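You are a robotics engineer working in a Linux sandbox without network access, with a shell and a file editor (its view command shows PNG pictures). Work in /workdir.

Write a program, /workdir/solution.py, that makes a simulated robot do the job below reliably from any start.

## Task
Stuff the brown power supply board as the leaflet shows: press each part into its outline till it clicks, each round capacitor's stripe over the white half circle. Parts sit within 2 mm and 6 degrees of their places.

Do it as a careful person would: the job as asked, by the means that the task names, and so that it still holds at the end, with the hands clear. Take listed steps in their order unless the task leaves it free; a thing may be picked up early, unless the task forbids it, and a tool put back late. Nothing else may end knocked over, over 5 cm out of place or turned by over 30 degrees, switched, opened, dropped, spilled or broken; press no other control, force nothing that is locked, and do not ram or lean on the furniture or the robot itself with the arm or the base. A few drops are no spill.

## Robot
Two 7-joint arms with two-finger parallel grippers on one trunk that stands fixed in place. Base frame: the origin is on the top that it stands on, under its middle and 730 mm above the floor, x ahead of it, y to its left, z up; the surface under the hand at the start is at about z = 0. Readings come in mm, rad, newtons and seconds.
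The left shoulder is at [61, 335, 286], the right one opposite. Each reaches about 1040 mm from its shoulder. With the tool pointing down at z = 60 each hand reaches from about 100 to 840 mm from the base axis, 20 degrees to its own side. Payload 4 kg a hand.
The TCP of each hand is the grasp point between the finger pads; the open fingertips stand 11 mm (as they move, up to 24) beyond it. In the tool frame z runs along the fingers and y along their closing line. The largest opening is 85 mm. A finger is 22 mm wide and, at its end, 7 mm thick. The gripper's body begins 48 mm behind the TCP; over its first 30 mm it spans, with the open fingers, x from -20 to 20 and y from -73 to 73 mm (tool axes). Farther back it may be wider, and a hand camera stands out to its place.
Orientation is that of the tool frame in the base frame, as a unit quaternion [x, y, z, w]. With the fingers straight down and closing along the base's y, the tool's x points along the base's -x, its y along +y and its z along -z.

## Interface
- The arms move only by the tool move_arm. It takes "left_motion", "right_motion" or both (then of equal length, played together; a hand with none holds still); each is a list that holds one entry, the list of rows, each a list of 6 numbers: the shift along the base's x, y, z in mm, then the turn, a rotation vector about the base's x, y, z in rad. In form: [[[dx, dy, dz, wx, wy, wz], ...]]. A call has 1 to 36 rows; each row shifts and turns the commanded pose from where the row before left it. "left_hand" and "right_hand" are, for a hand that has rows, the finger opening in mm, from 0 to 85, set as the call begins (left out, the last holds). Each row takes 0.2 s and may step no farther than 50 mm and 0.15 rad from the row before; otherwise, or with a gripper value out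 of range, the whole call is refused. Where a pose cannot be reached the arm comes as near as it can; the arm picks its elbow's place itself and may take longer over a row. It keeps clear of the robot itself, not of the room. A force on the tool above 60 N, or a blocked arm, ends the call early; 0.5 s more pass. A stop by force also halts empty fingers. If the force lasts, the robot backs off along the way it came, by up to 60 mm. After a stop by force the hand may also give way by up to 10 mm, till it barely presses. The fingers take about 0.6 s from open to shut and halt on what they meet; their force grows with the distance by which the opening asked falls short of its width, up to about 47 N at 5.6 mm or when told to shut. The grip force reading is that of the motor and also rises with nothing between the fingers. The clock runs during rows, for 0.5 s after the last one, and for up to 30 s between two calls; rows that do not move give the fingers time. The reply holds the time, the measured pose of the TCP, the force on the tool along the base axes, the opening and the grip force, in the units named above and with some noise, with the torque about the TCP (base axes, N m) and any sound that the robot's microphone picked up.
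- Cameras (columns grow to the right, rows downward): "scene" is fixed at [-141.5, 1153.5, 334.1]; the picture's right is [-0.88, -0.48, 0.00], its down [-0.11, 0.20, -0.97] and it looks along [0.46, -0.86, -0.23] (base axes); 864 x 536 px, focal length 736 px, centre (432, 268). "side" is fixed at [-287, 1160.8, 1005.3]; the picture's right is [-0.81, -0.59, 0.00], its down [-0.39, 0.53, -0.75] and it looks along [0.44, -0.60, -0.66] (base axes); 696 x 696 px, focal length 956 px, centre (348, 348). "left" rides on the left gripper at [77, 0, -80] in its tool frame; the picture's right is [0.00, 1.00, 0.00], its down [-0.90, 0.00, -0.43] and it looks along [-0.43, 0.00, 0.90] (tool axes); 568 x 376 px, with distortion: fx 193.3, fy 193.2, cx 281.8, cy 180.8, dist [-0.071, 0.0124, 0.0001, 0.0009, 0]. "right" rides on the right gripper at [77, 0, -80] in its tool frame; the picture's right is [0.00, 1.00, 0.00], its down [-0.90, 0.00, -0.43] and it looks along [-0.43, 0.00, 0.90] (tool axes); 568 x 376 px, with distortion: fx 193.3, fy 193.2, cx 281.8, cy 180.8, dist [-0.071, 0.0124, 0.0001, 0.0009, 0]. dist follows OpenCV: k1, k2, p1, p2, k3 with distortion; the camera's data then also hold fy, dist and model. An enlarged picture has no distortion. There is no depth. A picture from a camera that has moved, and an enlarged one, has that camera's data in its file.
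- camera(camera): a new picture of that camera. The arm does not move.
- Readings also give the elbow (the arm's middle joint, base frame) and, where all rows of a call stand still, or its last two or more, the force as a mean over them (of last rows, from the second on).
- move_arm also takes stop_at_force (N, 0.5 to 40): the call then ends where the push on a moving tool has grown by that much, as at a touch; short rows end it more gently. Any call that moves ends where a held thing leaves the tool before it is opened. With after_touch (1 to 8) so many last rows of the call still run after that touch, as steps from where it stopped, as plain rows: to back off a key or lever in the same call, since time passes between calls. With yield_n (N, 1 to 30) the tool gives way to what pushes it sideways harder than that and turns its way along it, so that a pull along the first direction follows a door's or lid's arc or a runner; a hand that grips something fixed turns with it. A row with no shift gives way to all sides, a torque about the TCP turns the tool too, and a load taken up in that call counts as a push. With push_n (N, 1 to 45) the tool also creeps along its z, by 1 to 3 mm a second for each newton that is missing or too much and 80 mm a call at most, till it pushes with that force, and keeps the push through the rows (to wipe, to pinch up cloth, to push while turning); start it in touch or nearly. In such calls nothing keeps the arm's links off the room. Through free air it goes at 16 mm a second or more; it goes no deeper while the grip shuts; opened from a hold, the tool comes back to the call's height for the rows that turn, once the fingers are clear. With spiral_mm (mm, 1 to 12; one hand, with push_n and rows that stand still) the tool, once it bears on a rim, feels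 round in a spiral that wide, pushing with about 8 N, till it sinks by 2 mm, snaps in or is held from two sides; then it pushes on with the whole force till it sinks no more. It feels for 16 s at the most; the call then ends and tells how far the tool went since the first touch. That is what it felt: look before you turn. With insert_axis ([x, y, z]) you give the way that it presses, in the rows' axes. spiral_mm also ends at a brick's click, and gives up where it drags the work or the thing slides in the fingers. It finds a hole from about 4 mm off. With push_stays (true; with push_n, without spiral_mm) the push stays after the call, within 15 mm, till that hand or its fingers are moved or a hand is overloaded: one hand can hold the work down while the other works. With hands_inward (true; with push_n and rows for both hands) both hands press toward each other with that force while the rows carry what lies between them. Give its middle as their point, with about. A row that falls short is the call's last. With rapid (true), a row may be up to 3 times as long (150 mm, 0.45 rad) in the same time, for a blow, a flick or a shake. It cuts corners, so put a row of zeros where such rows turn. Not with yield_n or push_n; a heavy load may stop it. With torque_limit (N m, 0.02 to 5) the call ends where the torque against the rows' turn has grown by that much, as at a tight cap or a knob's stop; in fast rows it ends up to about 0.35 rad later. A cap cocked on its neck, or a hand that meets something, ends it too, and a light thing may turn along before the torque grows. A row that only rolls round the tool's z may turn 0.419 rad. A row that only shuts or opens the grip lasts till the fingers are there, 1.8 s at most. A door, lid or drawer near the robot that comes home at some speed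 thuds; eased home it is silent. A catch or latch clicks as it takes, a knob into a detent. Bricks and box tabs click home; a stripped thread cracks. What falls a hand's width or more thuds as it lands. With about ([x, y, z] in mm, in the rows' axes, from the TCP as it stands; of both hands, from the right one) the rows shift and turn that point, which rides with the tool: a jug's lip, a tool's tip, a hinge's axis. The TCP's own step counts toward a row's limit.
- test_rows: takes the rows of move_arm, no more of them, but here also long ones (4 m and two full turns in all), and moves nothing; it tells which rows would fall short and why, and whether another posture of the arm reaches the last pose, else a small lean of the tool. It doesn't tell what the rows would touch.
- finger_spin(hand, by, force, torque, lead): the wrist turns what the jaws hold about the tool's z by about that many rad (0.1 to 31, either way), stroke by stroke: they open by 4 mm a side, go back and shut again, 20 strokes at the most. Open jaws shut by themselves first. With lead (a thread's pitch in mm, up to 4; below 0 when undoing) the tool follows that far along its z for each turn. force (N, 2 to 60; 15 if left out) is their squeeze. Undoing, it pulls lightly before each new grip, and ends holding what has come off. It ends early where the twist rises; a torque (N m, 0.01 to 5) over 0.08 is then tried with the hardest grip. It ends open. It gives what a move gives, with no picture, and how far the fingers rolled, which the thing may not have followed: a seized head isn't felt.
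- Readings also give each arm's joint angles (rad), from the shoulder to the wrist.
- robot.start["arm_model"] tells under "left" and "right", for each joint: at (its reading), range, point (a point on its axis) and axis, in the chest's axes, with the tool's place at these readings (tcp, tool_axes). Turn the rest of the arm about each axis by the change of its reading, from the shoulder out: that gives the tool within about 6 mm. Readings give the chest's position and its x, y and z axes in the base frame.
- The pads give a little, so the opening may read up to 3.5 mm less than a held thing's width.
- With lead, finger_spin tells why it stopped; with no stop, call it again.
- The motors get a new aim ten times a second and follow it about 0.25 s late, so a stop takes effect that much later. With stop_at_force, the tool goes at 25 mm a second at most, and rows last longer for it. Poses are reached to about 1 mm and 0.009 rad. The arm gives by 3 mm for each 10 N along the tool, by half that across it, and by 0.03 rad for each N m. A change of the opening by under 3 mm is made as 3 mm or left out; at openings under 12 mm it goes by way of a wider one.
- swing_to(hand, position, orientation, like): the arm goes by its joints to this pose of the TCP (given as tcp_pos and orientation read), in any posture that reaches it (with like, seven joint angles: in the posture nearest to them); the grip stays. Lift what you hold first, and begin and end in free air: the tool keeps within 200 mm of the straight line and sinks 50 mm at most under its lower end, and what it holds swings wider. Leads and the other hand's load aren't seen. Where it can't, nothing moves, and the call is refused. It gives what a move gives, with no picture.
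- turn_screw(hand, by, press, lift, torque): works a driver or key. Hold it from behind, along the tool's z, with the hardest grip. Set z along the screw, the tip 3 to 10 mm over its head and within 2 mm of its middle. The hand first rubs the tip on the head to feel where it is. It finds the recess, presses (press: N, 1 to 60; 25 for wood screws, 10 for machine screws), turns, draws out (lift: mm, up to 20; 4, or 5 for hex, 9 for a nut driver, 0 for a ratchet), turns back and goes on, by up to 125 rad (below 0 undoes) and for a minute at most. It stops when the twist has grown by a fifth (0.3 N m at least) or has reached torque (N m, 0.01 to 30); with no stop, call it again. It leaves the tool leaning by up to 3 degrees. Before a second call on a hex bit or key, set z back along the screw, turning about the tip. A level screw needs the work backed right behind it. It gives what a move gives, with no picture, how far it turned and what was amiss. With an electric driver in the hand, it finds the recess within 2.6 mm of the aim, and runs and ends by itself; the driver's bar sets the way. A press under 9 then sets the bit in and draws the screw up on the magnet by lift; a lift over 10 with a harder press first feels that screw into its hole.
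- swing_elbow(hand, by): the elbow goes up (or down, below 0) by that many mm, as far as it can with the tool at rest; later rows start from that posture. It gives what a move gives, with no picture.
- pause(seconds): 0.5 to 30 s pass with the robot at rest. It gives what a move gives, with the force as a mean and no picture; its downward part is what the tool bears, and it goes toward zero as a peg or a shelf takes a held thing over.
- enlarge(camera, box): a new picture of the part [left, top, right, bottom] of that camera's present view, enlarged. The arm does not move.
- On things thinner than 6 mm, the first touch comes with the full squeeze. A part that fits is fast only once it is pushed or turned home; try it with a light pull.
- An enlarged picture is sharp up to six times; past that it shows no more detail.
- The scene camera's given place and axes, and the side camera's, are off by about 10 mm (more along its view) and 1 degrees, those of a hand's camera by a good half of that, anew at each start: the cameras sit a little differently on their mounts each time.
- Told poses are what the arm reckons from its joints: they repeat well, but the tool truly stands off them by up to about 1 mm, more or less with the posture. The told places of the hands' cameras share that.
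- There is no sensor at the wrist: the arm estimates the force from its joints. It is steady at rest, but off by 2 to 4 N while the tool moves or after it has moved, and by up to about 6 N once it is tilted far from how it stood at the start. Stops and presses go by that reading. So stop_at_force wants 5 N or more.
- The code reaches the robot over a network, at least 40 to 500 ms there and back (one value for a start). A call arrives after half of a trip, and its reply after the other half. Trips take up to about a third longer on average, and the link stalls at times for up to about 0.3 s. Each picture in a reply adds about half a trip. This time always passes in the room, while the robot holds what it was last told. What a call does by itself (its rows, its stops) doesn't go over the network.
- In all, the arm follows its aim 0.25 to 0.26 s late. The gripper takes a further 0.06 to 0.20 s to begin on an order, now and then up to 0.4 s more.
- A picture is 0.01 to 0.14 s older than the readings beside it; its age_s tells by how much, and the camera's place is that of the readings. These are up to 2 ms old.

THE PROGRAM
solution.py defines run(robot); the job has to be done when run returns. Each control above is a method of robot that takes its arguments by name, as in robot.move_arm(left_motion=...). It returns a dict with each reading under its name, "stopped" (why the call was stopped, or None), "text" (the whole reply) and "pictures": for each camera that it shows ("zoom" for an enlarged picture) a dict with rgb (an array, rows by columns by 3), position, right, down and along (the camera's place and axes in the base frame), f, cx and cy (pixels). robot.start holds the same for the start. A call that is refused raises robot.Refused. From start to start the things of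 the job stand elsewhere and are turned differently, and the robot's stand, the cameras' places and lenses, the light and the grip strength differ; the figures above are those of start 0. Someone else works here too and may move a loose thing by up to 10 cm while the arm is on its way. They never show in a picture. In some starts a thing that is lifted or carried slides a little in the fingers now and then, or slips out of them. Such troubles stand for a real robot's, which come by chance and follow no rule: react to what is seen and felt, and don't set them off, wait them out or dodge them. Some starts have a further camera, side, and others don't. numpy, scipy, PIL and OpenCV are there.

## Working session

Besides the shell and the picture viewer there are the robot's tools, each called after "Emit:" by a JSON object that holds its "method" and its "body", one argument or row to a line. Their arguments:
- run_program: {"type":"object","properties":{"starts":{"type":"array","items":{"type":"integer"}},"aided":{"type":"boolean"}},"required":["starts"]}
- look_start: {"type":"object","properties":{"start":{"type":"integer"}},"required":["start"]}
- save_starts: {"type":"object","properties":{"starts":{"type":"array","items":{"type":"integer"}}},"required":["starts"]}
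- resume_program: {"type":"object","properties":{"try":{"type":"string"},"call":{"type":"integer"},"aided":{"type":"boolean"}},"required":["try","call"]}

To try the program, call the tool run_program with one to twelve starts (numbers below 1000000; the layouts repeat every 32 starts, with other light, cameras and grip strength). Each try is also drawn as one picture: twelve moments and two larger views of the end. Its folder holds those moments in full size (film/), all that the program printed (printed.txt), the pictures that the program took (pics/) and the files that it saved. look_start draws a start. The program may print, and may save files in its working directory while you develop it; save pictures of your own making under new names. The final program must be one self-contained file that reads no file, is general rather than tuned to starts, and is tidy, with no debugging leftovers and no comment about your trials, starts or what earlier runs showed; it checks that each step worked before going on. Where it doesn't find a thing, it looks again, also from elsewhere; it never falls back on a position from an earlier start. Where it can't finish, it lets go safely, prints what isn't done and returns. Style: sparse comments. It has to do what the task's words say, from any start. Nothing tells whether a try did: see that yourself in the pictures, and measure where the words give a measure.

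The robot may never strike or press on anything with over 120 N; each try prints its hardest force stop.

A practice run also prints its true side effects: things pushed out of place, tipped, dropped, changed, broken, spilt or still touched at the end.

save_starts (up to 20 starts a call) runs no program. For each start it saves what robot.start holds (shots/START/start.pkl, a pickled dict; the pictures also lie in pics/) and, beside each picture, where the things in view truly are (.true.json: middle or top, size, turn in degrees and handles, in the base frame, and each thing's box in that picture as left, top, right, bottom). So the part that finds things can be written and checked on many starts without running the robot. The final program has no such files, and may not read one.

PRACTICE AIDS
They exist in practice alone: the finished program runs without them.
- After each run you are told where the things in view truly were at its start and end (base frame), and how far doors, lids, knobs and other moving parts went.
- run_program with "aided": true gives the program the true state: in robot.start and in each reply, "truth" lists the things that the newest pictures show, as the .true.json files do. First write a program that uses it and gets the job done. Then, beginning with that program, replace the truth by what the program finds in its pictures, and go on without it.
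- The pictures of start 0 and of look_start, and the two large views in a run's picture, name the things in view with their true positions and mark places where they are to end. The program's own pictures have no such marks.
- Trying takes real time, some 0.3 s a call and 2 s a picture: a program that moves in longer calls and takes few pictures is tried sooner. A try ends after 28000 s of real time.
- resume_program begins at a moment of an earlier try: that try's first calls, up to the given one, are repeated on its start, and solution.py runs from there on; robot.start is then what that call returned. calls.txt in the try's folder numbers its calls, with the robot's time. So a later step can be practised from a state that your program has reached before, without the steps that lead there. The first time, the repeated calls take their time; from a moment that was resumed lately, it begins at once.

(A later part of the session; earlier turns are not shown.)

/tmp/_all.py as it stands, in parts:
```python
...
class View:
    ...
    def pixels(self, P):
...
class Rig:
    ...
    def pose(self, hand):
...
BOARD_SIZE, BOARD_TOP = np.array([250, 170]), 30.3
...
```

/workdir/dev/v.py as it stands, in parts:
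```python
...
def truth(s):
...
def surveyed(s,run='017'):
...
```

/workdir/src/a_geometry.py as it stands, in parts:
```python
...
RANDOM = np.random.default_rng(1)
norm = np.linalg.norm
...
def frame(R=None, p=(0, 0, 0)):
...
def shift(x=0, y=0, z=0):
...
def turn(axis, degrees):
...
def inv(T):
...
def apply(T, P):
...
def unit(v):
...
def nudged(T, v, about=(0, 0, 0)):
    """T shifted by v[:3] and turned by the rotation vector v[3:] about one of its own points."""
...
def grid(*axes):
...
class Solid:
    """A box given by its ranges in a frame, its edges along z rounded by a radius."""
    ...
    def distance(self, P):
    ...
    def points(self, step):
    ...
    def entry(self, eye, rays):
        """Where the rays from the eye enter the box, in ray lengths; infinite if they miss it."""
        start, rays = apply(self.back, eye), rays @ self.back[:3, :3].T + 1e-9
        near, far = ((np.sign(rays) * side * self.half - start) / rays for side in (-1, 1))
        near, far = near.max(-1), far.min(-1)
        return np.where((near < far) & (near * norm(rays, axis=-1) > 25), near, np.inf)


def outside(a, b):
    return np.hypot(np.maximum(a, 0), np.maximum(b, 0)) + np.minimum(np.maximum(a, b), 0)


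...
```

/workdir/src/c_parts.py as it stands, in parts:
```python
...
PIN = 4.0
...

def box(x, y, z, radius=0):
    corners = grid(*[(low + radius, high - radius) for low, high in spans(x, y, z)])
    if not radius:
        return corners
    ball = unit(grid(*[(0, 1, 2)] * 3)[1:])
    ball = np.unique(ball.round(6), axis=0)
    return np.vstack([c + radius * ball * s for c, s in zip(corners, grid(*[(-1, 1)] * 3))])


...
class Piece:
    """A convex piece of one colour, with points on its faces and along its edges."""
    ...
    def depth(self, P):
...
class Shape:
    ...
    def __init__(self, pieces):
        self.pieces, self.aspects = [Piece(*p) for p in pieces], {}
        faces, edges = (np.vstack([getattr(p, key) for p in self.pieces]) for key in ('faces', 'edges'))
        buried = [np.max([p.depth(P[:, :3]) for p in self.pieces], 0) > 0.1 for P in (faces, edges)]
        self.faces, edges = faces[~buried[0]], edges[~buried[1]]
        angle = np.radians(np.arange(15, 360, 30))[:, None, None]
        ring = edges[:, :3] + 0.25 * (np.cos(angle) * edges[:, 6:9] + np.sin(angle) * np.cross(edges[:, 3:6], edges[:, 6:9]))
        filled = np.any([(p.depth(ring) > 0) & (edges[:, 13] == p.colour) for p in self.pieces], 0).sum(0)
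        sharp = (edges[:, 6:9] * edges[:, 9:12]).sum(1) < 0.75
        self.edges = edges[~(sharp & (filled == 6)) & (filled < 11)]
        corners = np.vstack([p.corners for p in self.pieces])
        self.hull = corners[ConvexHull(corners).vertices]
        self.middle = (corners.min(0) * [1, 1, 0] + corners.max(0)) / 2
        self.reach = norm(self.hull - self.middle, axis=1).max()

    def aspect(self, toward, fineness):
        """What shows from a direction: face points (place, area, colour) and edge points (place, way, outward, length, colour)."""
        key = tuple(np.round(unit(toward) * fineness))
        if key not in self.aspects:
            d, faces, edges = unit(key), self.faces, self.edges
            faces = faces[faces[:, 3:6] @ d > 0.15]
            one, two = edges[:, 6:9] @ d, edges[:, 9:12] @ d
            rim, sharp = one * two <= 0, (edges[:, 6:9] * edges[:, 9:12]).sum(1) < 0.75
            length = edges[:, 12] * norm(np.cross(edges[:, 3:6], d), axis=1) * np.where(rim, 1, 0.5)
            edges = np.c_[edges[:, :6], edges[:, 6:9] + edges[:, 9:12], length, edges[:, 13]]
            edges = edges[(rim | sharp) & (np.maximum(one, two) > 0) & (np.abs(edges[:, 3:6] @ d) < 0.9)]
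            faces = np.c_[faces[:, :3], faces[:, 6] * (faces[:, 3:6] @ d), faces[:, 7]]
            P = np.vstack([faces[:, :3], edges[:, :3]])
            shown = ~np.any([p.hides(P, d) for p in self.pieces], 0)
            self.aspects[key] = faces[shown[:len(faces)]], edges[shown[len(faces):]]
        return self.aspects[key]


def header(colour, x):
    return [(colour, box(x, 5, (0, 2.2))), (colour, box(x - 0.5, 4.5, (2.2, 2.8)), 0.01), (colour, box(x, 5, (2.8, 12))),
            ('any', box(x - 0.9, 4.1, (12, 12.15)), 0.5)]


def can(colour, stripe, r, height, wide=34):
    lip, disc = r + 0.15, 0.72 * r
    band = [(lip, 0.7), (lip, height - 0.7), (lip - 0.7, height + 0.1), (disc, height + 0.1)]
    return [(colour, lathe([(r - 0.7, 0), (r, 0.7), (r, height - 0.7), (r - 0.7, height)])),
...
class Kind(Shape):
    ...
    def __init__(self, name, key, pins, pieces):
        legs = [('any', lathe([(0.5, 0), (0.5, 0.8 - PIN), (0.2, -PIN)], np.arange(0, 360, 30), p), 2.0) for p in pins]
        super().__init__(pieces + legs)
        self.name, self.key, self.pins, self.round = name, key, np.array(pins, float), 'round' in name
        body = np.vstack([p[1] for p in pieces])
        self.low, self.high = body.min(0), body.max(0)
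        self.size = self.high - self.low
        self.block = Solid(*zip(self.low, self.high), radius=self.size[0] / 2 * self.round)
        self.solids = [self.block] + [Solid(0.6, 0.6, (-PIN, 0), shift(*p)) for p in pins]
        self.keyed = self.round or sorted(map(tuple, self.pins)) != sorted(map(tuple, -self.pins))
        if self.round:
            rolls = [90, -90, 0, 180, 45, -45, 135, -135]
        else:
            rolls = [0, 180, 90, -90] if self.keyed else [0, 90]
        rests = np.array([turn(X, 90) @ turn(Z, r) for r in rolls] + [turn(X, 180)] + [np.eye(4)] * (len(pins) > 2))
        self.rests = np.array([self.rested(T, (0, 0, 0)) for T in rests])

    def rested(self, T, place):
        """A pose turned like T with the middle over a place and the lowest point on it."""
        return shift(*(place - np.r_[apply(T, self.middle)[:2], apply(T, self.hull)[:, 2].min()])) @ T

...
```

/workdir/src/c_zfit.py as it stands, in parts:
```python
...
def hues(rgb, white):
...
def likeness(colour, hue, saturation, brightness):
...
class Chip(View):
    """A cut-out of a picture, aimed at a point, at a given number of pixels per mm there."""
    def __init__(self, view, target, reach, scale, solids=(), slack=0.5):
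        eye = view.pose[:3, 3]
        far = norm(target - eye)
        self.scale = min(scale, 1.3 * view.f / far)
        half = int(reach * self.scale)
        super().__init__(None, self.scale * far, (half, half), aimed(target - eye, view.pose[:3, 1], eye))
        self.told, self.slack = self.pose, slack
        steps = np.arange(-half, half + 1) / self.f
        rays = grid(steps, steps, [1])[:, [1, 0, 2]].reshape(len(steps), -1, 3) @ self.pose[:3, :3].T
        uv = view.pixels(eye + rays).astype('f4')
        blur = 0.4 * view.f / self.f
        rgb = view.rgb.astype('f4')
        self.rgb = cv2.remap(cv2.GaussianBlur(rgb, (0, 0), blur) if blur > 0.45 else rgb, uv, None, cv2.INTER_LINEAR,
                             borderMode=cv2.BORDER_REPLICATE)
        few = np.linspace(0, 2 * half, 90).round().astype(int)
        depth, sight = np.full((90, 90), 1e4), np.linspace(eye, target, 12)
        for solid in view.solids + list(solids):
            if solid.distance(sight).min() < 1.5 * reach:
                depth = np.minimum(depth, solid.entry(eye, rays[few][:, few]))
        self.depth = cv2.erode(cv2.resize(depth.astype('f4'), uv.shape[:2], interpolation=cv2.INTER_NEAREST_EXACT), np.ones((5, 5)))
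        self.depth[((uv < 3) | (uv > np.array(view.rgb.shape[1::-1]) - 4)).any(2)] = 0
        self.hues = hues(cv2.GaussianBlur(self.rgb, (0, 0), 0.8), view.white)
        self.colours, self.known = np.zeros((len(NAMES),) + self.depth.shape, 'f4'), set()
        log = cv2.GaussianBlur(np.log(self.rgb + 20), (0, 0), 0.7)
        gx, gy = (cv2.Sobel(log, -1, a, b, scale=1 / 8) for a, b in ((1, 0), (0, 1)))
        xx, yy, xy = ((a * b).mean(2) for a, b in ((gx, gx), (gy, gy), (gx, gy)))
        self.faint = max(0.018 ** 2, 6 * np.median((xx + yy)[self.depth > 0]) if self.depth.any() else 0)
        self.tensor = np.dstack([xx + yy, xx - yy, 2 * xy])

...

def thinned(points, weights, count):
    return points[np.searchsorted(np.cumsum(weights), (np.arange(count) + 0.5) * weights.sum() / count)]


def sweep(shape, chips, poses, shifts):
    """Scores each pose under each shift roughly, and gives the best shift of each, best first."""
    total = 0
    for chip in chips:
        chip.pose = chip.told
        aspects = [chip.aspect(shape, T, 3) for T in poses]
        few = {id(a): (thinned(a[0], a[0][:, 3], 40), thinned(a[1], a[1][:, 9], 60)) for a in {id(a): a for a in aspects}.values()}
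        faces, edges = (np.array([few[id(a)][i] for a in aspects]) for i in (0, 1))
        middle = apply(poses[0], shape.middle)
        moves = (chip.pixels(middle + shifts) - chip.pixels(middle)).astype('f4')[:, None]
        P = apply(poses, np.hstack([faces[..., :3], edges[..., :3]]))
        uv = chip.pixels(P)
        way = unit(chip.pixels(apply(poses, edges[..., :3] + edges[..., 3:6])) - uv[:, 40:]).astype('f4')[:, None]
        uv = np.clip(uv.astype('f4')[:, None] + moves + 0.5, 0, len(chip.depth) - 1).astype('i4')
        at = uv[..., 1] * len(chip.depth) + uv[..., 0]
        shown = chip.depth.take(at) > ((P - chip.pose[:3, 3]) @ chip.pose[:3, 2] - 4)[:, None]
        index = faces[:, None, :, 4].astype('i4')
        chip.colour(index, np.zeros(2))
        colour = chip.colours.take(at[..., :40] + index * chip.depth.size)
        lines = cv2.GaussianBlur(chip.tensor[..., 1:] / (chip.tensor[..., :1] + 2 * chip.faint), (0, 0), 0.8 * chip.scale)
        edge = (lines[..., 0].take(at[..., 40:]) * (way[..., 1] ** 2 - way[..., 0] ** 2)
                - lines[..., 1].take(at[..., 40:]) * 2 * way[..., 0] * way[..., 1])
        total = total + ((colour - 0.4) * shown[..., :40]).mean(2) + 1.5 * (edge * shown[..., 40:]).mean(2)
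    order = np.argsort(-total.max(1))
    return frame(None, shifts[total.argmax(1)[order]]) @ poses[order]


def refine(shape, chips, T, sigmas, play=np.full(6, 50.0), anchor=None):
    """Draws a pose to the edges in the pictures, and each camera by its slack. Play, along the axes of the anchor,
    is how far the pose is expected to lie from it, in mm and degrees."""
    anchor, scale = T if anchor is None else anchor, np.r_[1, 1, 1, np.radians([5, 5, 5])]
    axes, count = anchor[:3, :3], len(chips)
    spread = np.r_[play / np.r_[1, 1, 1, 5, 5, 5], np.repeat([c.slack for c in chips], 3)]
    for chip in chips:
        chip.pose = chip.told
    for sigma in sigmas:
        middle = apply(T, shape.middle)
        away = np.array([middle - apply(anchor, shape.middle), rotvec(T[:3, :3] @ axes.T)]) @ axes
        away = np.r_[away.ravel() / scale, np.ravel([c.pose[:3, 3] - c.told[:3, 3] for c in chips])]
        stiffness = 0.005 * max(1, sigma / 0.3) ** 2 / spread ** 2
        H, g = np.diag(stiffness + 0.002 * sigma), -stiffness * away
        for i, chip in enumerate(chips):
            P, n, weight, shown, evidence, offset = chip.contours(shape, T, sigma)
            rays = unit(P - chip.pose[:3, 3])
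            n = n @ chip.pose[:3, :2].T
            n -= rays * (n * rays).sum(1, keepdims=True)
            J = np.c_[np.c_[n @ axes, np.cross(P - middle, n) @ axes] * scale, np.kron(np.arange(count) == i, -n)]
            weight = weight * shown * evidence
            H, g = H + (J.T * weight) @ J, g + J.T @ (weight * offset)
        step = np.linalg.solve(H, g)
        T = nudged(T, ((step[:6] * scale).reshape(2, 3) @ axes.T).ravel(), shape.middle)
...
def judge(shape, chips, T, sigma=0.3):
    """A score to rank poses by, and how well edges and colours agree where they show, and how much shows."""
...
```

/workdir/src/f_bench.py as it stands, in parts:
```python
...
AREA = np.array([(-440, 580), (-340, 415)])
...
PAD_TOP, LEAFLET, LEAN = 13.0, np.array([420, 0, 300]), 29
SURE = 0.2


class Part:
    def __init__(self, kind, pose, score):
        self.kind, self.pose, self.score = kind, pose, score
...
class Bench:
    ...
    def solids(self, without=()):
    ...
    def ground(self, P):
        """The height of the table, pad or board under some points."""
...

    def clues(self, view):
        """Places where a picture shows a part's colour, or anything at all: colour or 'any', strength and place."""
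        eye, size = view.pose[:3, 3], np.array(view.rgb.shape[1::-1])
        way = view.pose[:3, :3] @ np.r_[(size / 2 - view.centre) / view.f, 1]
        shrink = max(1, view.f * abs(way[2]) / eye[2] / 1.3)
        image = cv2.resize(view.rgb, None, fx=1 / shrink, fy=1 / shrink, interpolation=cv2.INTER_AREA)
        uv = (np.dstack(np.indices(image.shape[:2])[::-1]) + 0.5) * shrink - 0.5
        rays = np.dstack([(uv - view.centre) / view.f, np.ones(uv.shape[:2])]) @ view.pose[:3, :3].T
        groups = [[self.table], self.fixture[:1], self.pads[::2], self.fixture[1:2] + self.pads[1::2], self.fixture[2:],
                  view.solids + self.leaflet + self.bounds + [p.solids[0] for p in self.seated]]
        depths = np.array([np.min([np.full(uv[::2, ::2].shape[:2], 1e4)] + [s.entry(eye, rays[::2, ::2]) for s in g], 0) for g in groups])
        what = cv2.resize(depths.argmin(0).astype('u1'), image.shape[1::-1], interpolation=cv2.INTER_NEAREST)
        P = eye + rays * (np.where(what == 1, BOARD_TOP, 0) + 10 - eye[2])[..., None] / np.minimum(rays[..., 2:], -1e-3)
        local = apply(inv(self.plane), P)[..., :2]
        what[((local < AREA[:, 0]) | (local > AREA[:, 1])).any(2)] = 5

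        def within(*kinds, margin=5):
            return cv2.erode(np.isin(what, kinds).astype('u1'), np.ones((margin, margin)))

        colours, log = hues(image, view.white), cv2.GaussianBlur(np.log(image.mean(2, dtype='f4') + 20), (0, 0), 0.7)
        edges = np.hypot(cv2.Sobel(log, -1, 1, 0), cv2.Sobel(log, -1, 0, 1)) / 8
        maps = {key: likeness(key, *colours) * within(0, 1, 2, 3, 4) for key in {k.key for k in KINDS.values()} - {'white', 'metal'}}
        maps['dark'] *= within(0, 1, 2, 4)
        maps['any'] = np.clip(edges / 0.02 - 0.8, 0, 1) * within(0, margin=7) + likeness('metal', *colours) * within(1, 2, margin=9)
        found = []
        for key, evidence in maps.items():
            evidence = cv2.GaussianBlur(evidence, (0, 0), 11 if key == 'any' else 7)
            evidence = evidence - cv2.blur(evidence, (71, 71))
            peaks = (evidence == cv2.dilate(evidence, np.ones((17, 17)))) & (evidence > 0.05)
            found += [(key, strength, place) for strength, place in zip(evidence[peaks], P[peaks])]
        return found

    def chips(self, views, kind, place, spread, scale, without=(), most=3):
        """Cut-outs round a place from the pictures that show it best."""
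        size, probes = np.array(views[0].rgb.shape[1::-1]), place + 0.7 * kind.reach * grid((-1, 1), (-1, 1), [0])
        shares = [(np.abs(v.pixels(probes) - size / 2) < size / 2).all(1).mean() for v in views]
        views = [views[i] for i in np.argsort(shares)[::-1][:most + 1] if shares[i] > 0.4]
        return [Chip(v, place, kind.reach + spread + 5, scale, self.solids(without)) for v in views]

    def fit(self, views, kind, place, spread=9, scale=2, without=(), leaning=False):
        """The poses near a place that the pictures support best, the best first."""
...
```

```bash
cd /workdir && python3 - <<'E'
s=open('src/a_geometry.py').read()
a=s.index("        start, rays = apply(self.back, eye)"); b=s.index("def outside")
s=s[:a]+'''        start, near, far = apply(self.back, eye), -np.inf, np.inf
        for i, half in enumerate(self.half):
            rate = rays @ self.back[i, :3] + 1e-9
            middle, span = -start[..., i] / rate, half / np.abs(rate)
            near, far = np.maximum(near, middle - span), np.minimum(far, middle + span)
        return np.where((near < far) & (near > 25), near, np.inf)


'''+s[b:]
s=s.replace('''"""Where the rays from the eye enter the box, in ray lengths; infinite if they miss it."""''','''"""Where rays of about unit length enter the box; infinite if they miss it or the eye is right at it."""''')
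open('src/a_geometry.py','w').write(s)

s=open('src/c_parts.py').read()
s=s.replace("self.pieces, self.aspects = [Piece(*p) for p in pieces], {}","self.pieces, self.aspects, self.sketches = [Piece(*p) for p in pieces], {}, {}")
s=s.replace('''        return self.aspects[key]

''','''        return self.aspects[key]

    def sketch(self, towards):
        """A few evenly spread points of the aspects from many directions."""
        keys, index = np.unique(np.round(unit(towards) * 3), axis=0, return_inverse=True)
        for key in set(map(tuple, keys)) - set(self.sketches):
            faces, edges = self.aspect(key, 3)
            self.sketches[key] = thinned(faces, faces[:, 3], 30), thinned(edges, edges[:, 9], 50)
        return (np.array([self.sketches[tuple(key)][i] for key in keys])[index] for i in (0, 1))

''',1)
s=s.replace("[self.block] + [Solid(0.6, 0.6, (-PIN, 0), shift(*p)) for p in pins]","[self.block, Solid(*zip(self.pins.min(0) - 0.5, self.pins.max(0) + 0.5), (-PIN, 0))]")
open('src/c_parts.py','w').write(s)

s=open('src/c_zfit.py').read()
a=s.index("def sweep("); b=s.index("def refine(")
s=s[:a]+'''def sweep(shape, chips, poses, shifts, blur):
    """Scores each pose under each shift roughly. Gives each pose with its best shift, and the score."""
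    total = np.zeros((len(poses), len(shifts)))
    for chip in chips:
        chip.pose, size = chip.told, len(chip.depth)
        chip.colour(np.array([p.colour for p in shape.pieces]), np.zeros(2))
        lines = cv2.GaussianBlur(chip.tensor[..., 1:] / (chip.tensor[..., :1] + 2 * chip.faint), (0, 0), blur * chip.scale)
        lines = np.ascontiguousarray(np.moveaxis(lines, 2, 0)) * 2 * blur
        middle = apply(poses[0], shape.middle)
        moves = np.round(chip.pixels(middle + shifts) - chip.pixels(middle)).astype('i4')[:, None]
        for first in range(0, len(poses), 100):
            some = poses[first:first + 100]
            faces, edges = shape.sketch((chip.pose[:3, 3] - middle) @ some[:, :3, :3])
            P, n = apply(some, np.hstack([faces[..., :3], edges[..., :3]])), faces.shape[1]
            uv = chip.pixels(P)
            a, b = unit(chip.pixels(apply(some, edges[..., :3] + edges[..., 3:6])) - uv[:, n:]).astype('f4').transpose(2, 0, 1)
            at = (np.round(uv) @ [1, size]).astype('i4')[:, None] + moves[..., 0] + size * moves[..., 1]
            shown = chip.depth.take(at, mode='clip') > ((P - chip.pose[:3, 3]) @ chip.pose[:3, 2] - 5).astype('f4')[:, None]
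            colour = chip.colours.take(at[..., :n] + faces[:, None, :, 4].astype('i4') * size ** 2, mode='clip')
            cos, sin = (image.take(at[..., n:], mode='clip') * shown[..., n:] for image in lines)
            edge = cos @ (b * b - a * a)[..., None] - sin @ (2 * a * b)[..., None]
            total[first:first + 100] += ((colour - 0.5) * shown[..., :n]).mean(2) + edge[..., 0] / edges.shape[1]
    return frame(None, shifts[total.argmax(1)]) @ poses, total.max(1)


def distinct(shape, poses, scores, count, gap):
    """The best poses whose corners lie some way from those of any better one."""
    corners = apply(poses, shape.middle + shape.reach * np.eye(3))
    free, chosen = np.ones(len(poses), bool), []
    while free.any() and len(chosen) < count:
        chosen.append(np.argmax(np.where(free, scores, -np.inf)))
        free &= norm(corners - corners[chosen[-1]], axis=2).max(1) > gap
    return poses[chosen]


'''+s[b:]
s=s.replace('''def thinned(points, weights, count):
    return points[np.searchsorted(np.cumsum(weights), (np.arange(count) + 0.5) * weights.sum() / count)]


''','')
s=s.replace("""        depth, sight = np.full((90, 90), 1e4), np.linspace(eye, target, 12)
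""","""        depth, sight, rays = np.full((90, 90), 1e4), np.linspace(eye, target, 12), rays[few][:, few]
""").replace("solid.entry(eye, rays[few][:, few])","solid.entry(eye, rays)")
open('src/c_zfit.py','w').write(s)
s=open('src/c_parts.py').read()
s=s.replace('''def box(''','''def thinned(points, weights, count):
    return points[np.searchsorted(np.cumsum(weights), (np.arange(count) + 0.5) * weights.sum() / count)]


def box(''',1)
open('src/c_parts.py','w').write(s)

s=open('src/f_bench.py').read()
a=s.index("    def clues(")
s=s[:a]+'''    def clues(self, view):
        """Places where a picture shows a part's colour, or anything at all ('any'): colour, strength and place."""
        eye, size = view.pose[:3, 3], np.array(view.rgb.shape[1::-1])
        way = view.pose[:3, :3] @ np.r_[(size / 2 - view.centre) / view.f, 1]
        shrink = max(1, view.f * abs(way[2]) / eye[2] / 1.3)
        image = cv2.resize(view.rgb, None, fx=1 / shrink, fy=1 / shrink, interpolation=cv2.INTER_AREA)
        uv = (np.dstack(np.indices(image.shape[:2])[::-1]) + 0.5) * shrink - 0.5
        rays = np.dstack([(uv - view.centre) / view.f, np.ones(uv.shape[:2])]) @ view.pose[:3, :3].T
        few, sight = rays[::2, ::2].copy(), eye + np.outer(np.linspace(0, -eye[2] / way[2], 8), way)
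        # Table, board, pads, their dark rims, the fixture's feet, and what hides the bench.
        groups = [[self.table], self.fixture[:1], self.pads[::2], self.fixture[1:2] + self.pads[1::2], self.fixture[2:],
                  view.solids + self.leaflet + self.bounds + [p.solids[0] for p in self.seated]]
        groups = [[s.entry(eye, few) for s in group if s.distance(sight).min() < 220] for group in groups]
        what = np.argmin([np.min(group + [np.full(few.shape[:2], 1e4)], 0) for group in groups], 0)
        what = cv2.resize(what.astype('u1'), image.shape[1::-1], interpolation=cv2.INTER_NEAREST)
        height = np.array([0, BOARD_TOP, PAD_TOP, 0, 0, 0])[what] + 11
        P = eye + rays * (height - eye[2])[..., None] / np.minimum(rays[..., 2:], -1e-3)
        local = apply(inv(self.plane), P)[..., :2]
        what[((local < AREA[:, 0]) | (local > AREA[:, 1])).any(2)] = 5

        def within(*kinds, margin=5):
            return cv2.erode(np.isin(what, kinds).astype('u1'), np.ones((margin, margin)))

        hue, saturation, brightness = hues(image, view.white)
        around = cv2.medianBlur(brightness.astype('u1'), 101) + 5.0
        colours, log = (hue, saturation, 130 * brightness / around), cv2.GaussianBlur(np.log(brightness + 20), (0, 0), 0.7)
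        edges = np.hypot(cv2.Sobel(log, -1, 1, 0), cv2.Sobel(log, -1, 0, 1)) / 8
        edges -= cv2.morphologyEx(edges, cv2.MORPH_OPEN, np.ones((5, 5)))
        maps = {key: likeness(key, *colours) * within(0, 1, 2, 3, 4) for key in CLUES if key not in ('any', 'dark')}
        maps['dark'] = likeness('dark', hue, saturation, 170 * brightness / around) * within(0, 1, 2, 4)
        maps['any'] = np.clip(edges / 0.015 - 0.7, 0, 1) * within(0, margin=7) + likeness('metal', *colours) * within(1, 2, margin=9) / 2
        found = []
        for key, evidence in maps.items():
            evidence = cv2.GaussianBlur(evidence.astype('f4'), (0, 0), 11 if key == 'any' else 7)
            evidence = evidence - cv2.blur(evidence, (71, 71))
            peaks = (evidence == cv2.dilate(evidence, np.ones((17, 17)))) & (evidence > 0.04)
            found += [(key, strength, place) for strength, place in zip(evidence[peaks], P[peaks])]
        return found

    def chips(self, views, place, reach, scale, without=()):
        return [Chip(view, place, reach, scale, self.solids(without)) for view in views]

    def fit(self, views, kind, place, without=(), leaning=False):
        """The poses near a place that the pictures support best, the best first."""
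        spread = 4 + 0.5 * kind.reach
        rough, fine = (self.chips(views, place, kind.reach + spread + 8, scale, without) for scale in (2, 4.5))
        place, steps = np.r_[place[:2], self.ground(place)], np.linspace(-spread, spread, 2 * int(spread / 2.5) + 1)
        if leaning:
            poses = frame(Rot.random(1500, RANDOM).as_matrix())
            poses = np.array([kind.rested(T, place * [1, 1, 0] + max(place[2] - 13, 0) * Z) for T in poses])
            shifts = grid(steps[::2], steps[::2], [0, 5, 10, 15])
        else:
            poses = shift(*place) @ (turn(Z, np.arange(0, 360, 12))[:, None] @ kind.rests).reshape(-1, 4, 4)
            shifts = grid(steps, steps, [0])
        poses, scores = sweep(kind, rough, poses, shifts, 2.0 if leaning else 1.1)
        for count, angle, step in [(40, 10, 2), (16, 5, 1.2)][not leaning:]:
            seeds = distinct(kind, poses, scores, count, 4)
            turns = RANDOM.normal(0, np.radians(angle), (12, 6)) * [0, 0, 0, 1, 1, 1] * (np.arange(12) > 0)[:, None]
            poses = np.vstack([nudged(T, turns, kind.middle) for T in seeds])
            poses, scores = sweep(kind, rough, poses, step * grid(*[(-1, 0, 1)] * 3), 0.6 * step)
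        poses = np.array([refine(kind, rough, T, (1.5, 1, 0.7)) for T in distinct(kind, poses, scores, 8, 3)])
        best = poses[np.argmax([judge(kind, rough, T, 0.5)[0] for T in poses])]
        poses = np.vstack([poses, best @ kind.twins])
        poses = distinct(kind, poses, np.array([judge(kind, rough, T, 0.7)[0] for T in poses]), 6, 1.5)
        found = []
        for T in poses:
            T = refine(kind, fine, T, (1, 0.7, 0.5, 0.35, 0.3))
            sunk = max(-1.5 - apply(T, kind.hull)[:, 2].min(), 0)
            found.append(Part(kind, T, judge(kind, fine, T)[0] - 0.05 * sunk))
        return sorted(found, key=lambda p: -p.score)
'''
s=s.replace("SURE = 0.2\n","""SURE = 0.2
# The kinds that a clue may stand for.
CLUES = {'blue': ['relay'], 'red': ['red'], 'green': ['green'], 'teal': ['teal'], 'yellow': ['yellow', 'large'], 'cream': ['long'],
         'brown': ['brown'], 'copper': ['choke'], 'dark': ['black', 'choke', 'teal'], 'any': ['sink', 'short', 'black', 'long']}
""")
open('src/f_bench.py','w').write(s)

s=open('src/c_parts.py').read()
s=s.replace("""        self.rests = np.array([self.rested(T, (0, 0, 0)) for T in rests])
""","""        self.rests = np.array([self.rested(T, (0, 0, 0)) for T in rests])
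        # Poses that look much the same.
        twins = [turn(Y, 180), turn(X, 180)] + [turn(Z, a) for a in (rolls if self.round else [180, 90, -90]) if a]
        self.twins = shift(*self.middle) @ np.array(twins) @ shift(*-self.middle)
""")
open('src/c_parts.py','w').write(s)
E
cat > /tmp/t.py <<'E'
exec(open('dev/v.py').read())
def debug(*a): pass
for s in map(int,sys.argv[1:]):
    b,tiles,vs=surveyed(s); t=time.process_time()
    C=sorted((c for v in tiles for c in b.clues(v)),key=lambda c:-c[1]); tr=truth(s)
    known=[(k,np.array(x['centre'])) for k,x in tr]
    print('start',s,'cpu %.1f'%(time.process_time()-t))
    for col in CLUES:
        seen=[];out=[]
        for c,st,P in C:
            if c!=col or any(norm(P[:2]-Q[:2])<20 for Q in seen): continue
            seen.append(P); k,Q=min(known,key=lambda kq:norm(kq[1][:2]-P[:2])); d=norm(Q[:2]-P[:2])
            if d<22 and k not in CLUES[col]: continue
            if col in('dark','any') and d<22 and k not in ('black','short'): continue
            L=apply(inv(b.plane),P)
            out.append('%s%.0f:%.2f'%(k+'~',d,st) if d<22 else '(%.0f,%.0f):%.2f'%(L[0],L[1],st))
        print('  ',col,' '.join(out[:{'any':9,'dark':5}.get(col,4)]))
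E
export OMP_NUM_THREADS=1 OPENBLAS_NUM_THREADS=1; (python3 /tmp/t.py 0 1 4 > tmp/o1.txt 2>&1 & python3 /tmp/t.py 5 11 12 > tmp/o2.txt 2>&1; wait); cat tmp/o1.txt tmp/o2.txt
```

```text
start 0 cpu 2.1
   blue relay~2:0.68
   red red~9:0.61 red~4:0.51 (64,104):0.16 (-265,-87):0.05
   green green~0:0.69 green~3:0.66 green~1:0.64
   teal teal~2:0.49
   yellow yellow~3:0.75 yellow~3:0.72 large~10:0.63 (18,-79):0.32
   cream long~3:0.66 (75,117):0.22 (102,90):0.22 (59,-60):0.19
   brown (64,106):0.63 (48,4):0.22 (-2,-11):0.20 (-7,-73):0.19
   copper choke~1:0.58 choke~5:0.57 (64,108):0.46 (6,-76):0.46
   dark black~3:0.60 (-440,-140):0.60 black~4:0.51 (147,48):0.35 (-134,41):0.30
   any (183,40):0.42 black~4:0.41 black~4:0.39 (162,41):0.38 (-192,-165):0.31 short~4:0.25 (71,103):0.24 (-58,-58):0.20 (-438,-132):0.18
start 1 cpu 2.1
   blue relay~4:0.69
   red red~6:0.67 red~4:0.56 (272,-62):0.18 (-161,52):0.10
   green green~5:0.73 green~1:0.65 green~2:0.61
   teal teal~2:0.48
   yellow yellow~2:0.75 yellow~1:0.74 large~13:0.45 large~12:0.41
   cream long~3:0.65 (101,91):0.22 (-437,402):0.19 (59,-60):0.17
   brown (271,-48):0.66 (274,-72):0.38 (-10,-73):0.24 (110,-45):0.19
   copper (272,-49):0.67 choke~1:0.62 choke~4:0.56 (110,77):0.56
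   dark black~1:0.61 black~2:0.58 (318,-264):0.53 (-185,234):0.47 (271,-29):0.46
   any black~3:0.37 (173,1):0.36 black~4:0.34 (-178,219):0.34 (154,-9):0.33 short~1:0.28 (273,-39):0.26 (274,-72):0.24 (-57,-58):0.21
start 4 cpu 2.2
   blue relay~4:0.67
   red red~7:0.62 red~4:0.58 (137,121):0.14 (156,96):0.13
   green green~2:0.62 green~5:0.62 green~3:0.60
   teal teal~3:0.50
   yellow yellow~3:0.74 yellow~2:0.73 large~9:0.57 (80,-76):0.41
   cream long~6:0.61 (152,114):0.23 (-436,329):0.23 (-437,301):0.23
   brown (138,121):0.63 (155,93):0.58 (47,5):0.19 (-9,-76):0.19
   copper choke~6:0.65 choke~4:0.59 (135,122):0.43 (-56,-75):0.38
   dark black~3:0.66 black~4:0.63 (238,-157):0.41 (137,123):0.34 (-317,62):0.33
   any (-313,66):0.43 (232,-149):0.41 (212,-159):0.36 black~3:0.35 black~6:0.34 (140,108):0.33 short~2:0.27 (-58,-57):0.21 (58,-56):0.17
start 5 cpu 2.1
   blue relay~3:0.66
   red red~7:0.64 red~4:0.62 (360,-181):0.18 (358,-155):0.18
   green green~3:0.65 green~1:0.64 green~4:0.61
   teal teal~1:0.50
   yellow yellow~3:0.75 yellow~3:0.74 large~8:0.62 (3,-78):0.35
   cream long~9:0.73 (69,17):0.16 (72,-23):0.15 (61,-60):0.15
   brown (366,-155):0.60 (351,-177):0.55 (105,36):0.21 (-68,70):0.20
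   copper choke~4:0.60 choke~4:0.50 (24,-78):0.46 (351,-173):0.46
   dark black~6:0.60 black~5:0.58 (345,-158):0.51 (366,-143):0.50 (-134,70):0.43
   any black~3:0.39 black~3:0.34 (276,-167):0.30 short~4:0.27 (368,-160):0.27 (-35,-111):0.24 (-24,-134):0.22 (-58,-58):0.21 (297,-146):0.20
start 11 cpu 2.1
   blue relay~1:0.68
   red red~8:0.60 red~4:0.56 (436,-122):0.15 (-280,164):0.09
   green green~5:0.64 green~1:0.63 green~5:0.53
   teal teal~2:0.45
   yellow yellow~4:0.74 yellow~2:0.71 large~16:0.44 (70,-77):0.35
   cream long~2:0.66 (102,92):0.26 (-104,91):0.24 (-437,303):0.21
   brown (438,-121):0.64 (459,-120):0.59 (106,37):0.20 (17,42):0.17
   copper choke~3:0.57 choke~2:0.55 (75,-78):0.46 (430,-120):0.43
   dark black~3:0.61 (453,-102):0.60 black~1:0.54 (183,-137):0.51 (-158,177):0.50
   any black~4:0.37 black~3:0.35 (452,-125):0.29 (-144,21):0.28 (193,-142):0.24 (217,-143):0.23 short~5:0.22 (-58,-58):0.21 (-166,27):0.18
start 12 cpu 2.1
   blue relay~3:0.67
   red red~10:0.65 red~9:0.58 (303,-157):0.14 (-160,100):0.12
   green green~1:0.70 green~2:0.64 green~2:0.62
   teal teal~4:0.54
   yellow yellow~2:0.75 yellow~4:0.69 large~4:0.63 (111,-74):0.45
   cream long~2:0.68 (-87,404):0.36 (-436,301):0.30 (102,91):0.27
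   brown (300,-155):0.64 (106,37):0.21 (-9,-77):0.21 (55,7):0.20
   copper choke~4:0.60 choke~1:0.55 (114,-73):0.43 (-56,-76):0.38
   dark black~3:0.63 black~1:0.57 (282,-155):0.50 (306,-142):0.48 (-438,-250):0.40
   any (-164,-136):0.41 black~2:0.39 (470,-11):0.35 short~7:0.35 black~2:0.32 (289,-172):0.27 (305,-148):0.27 (-57,-58):0.20 (489,-25):0.18
```

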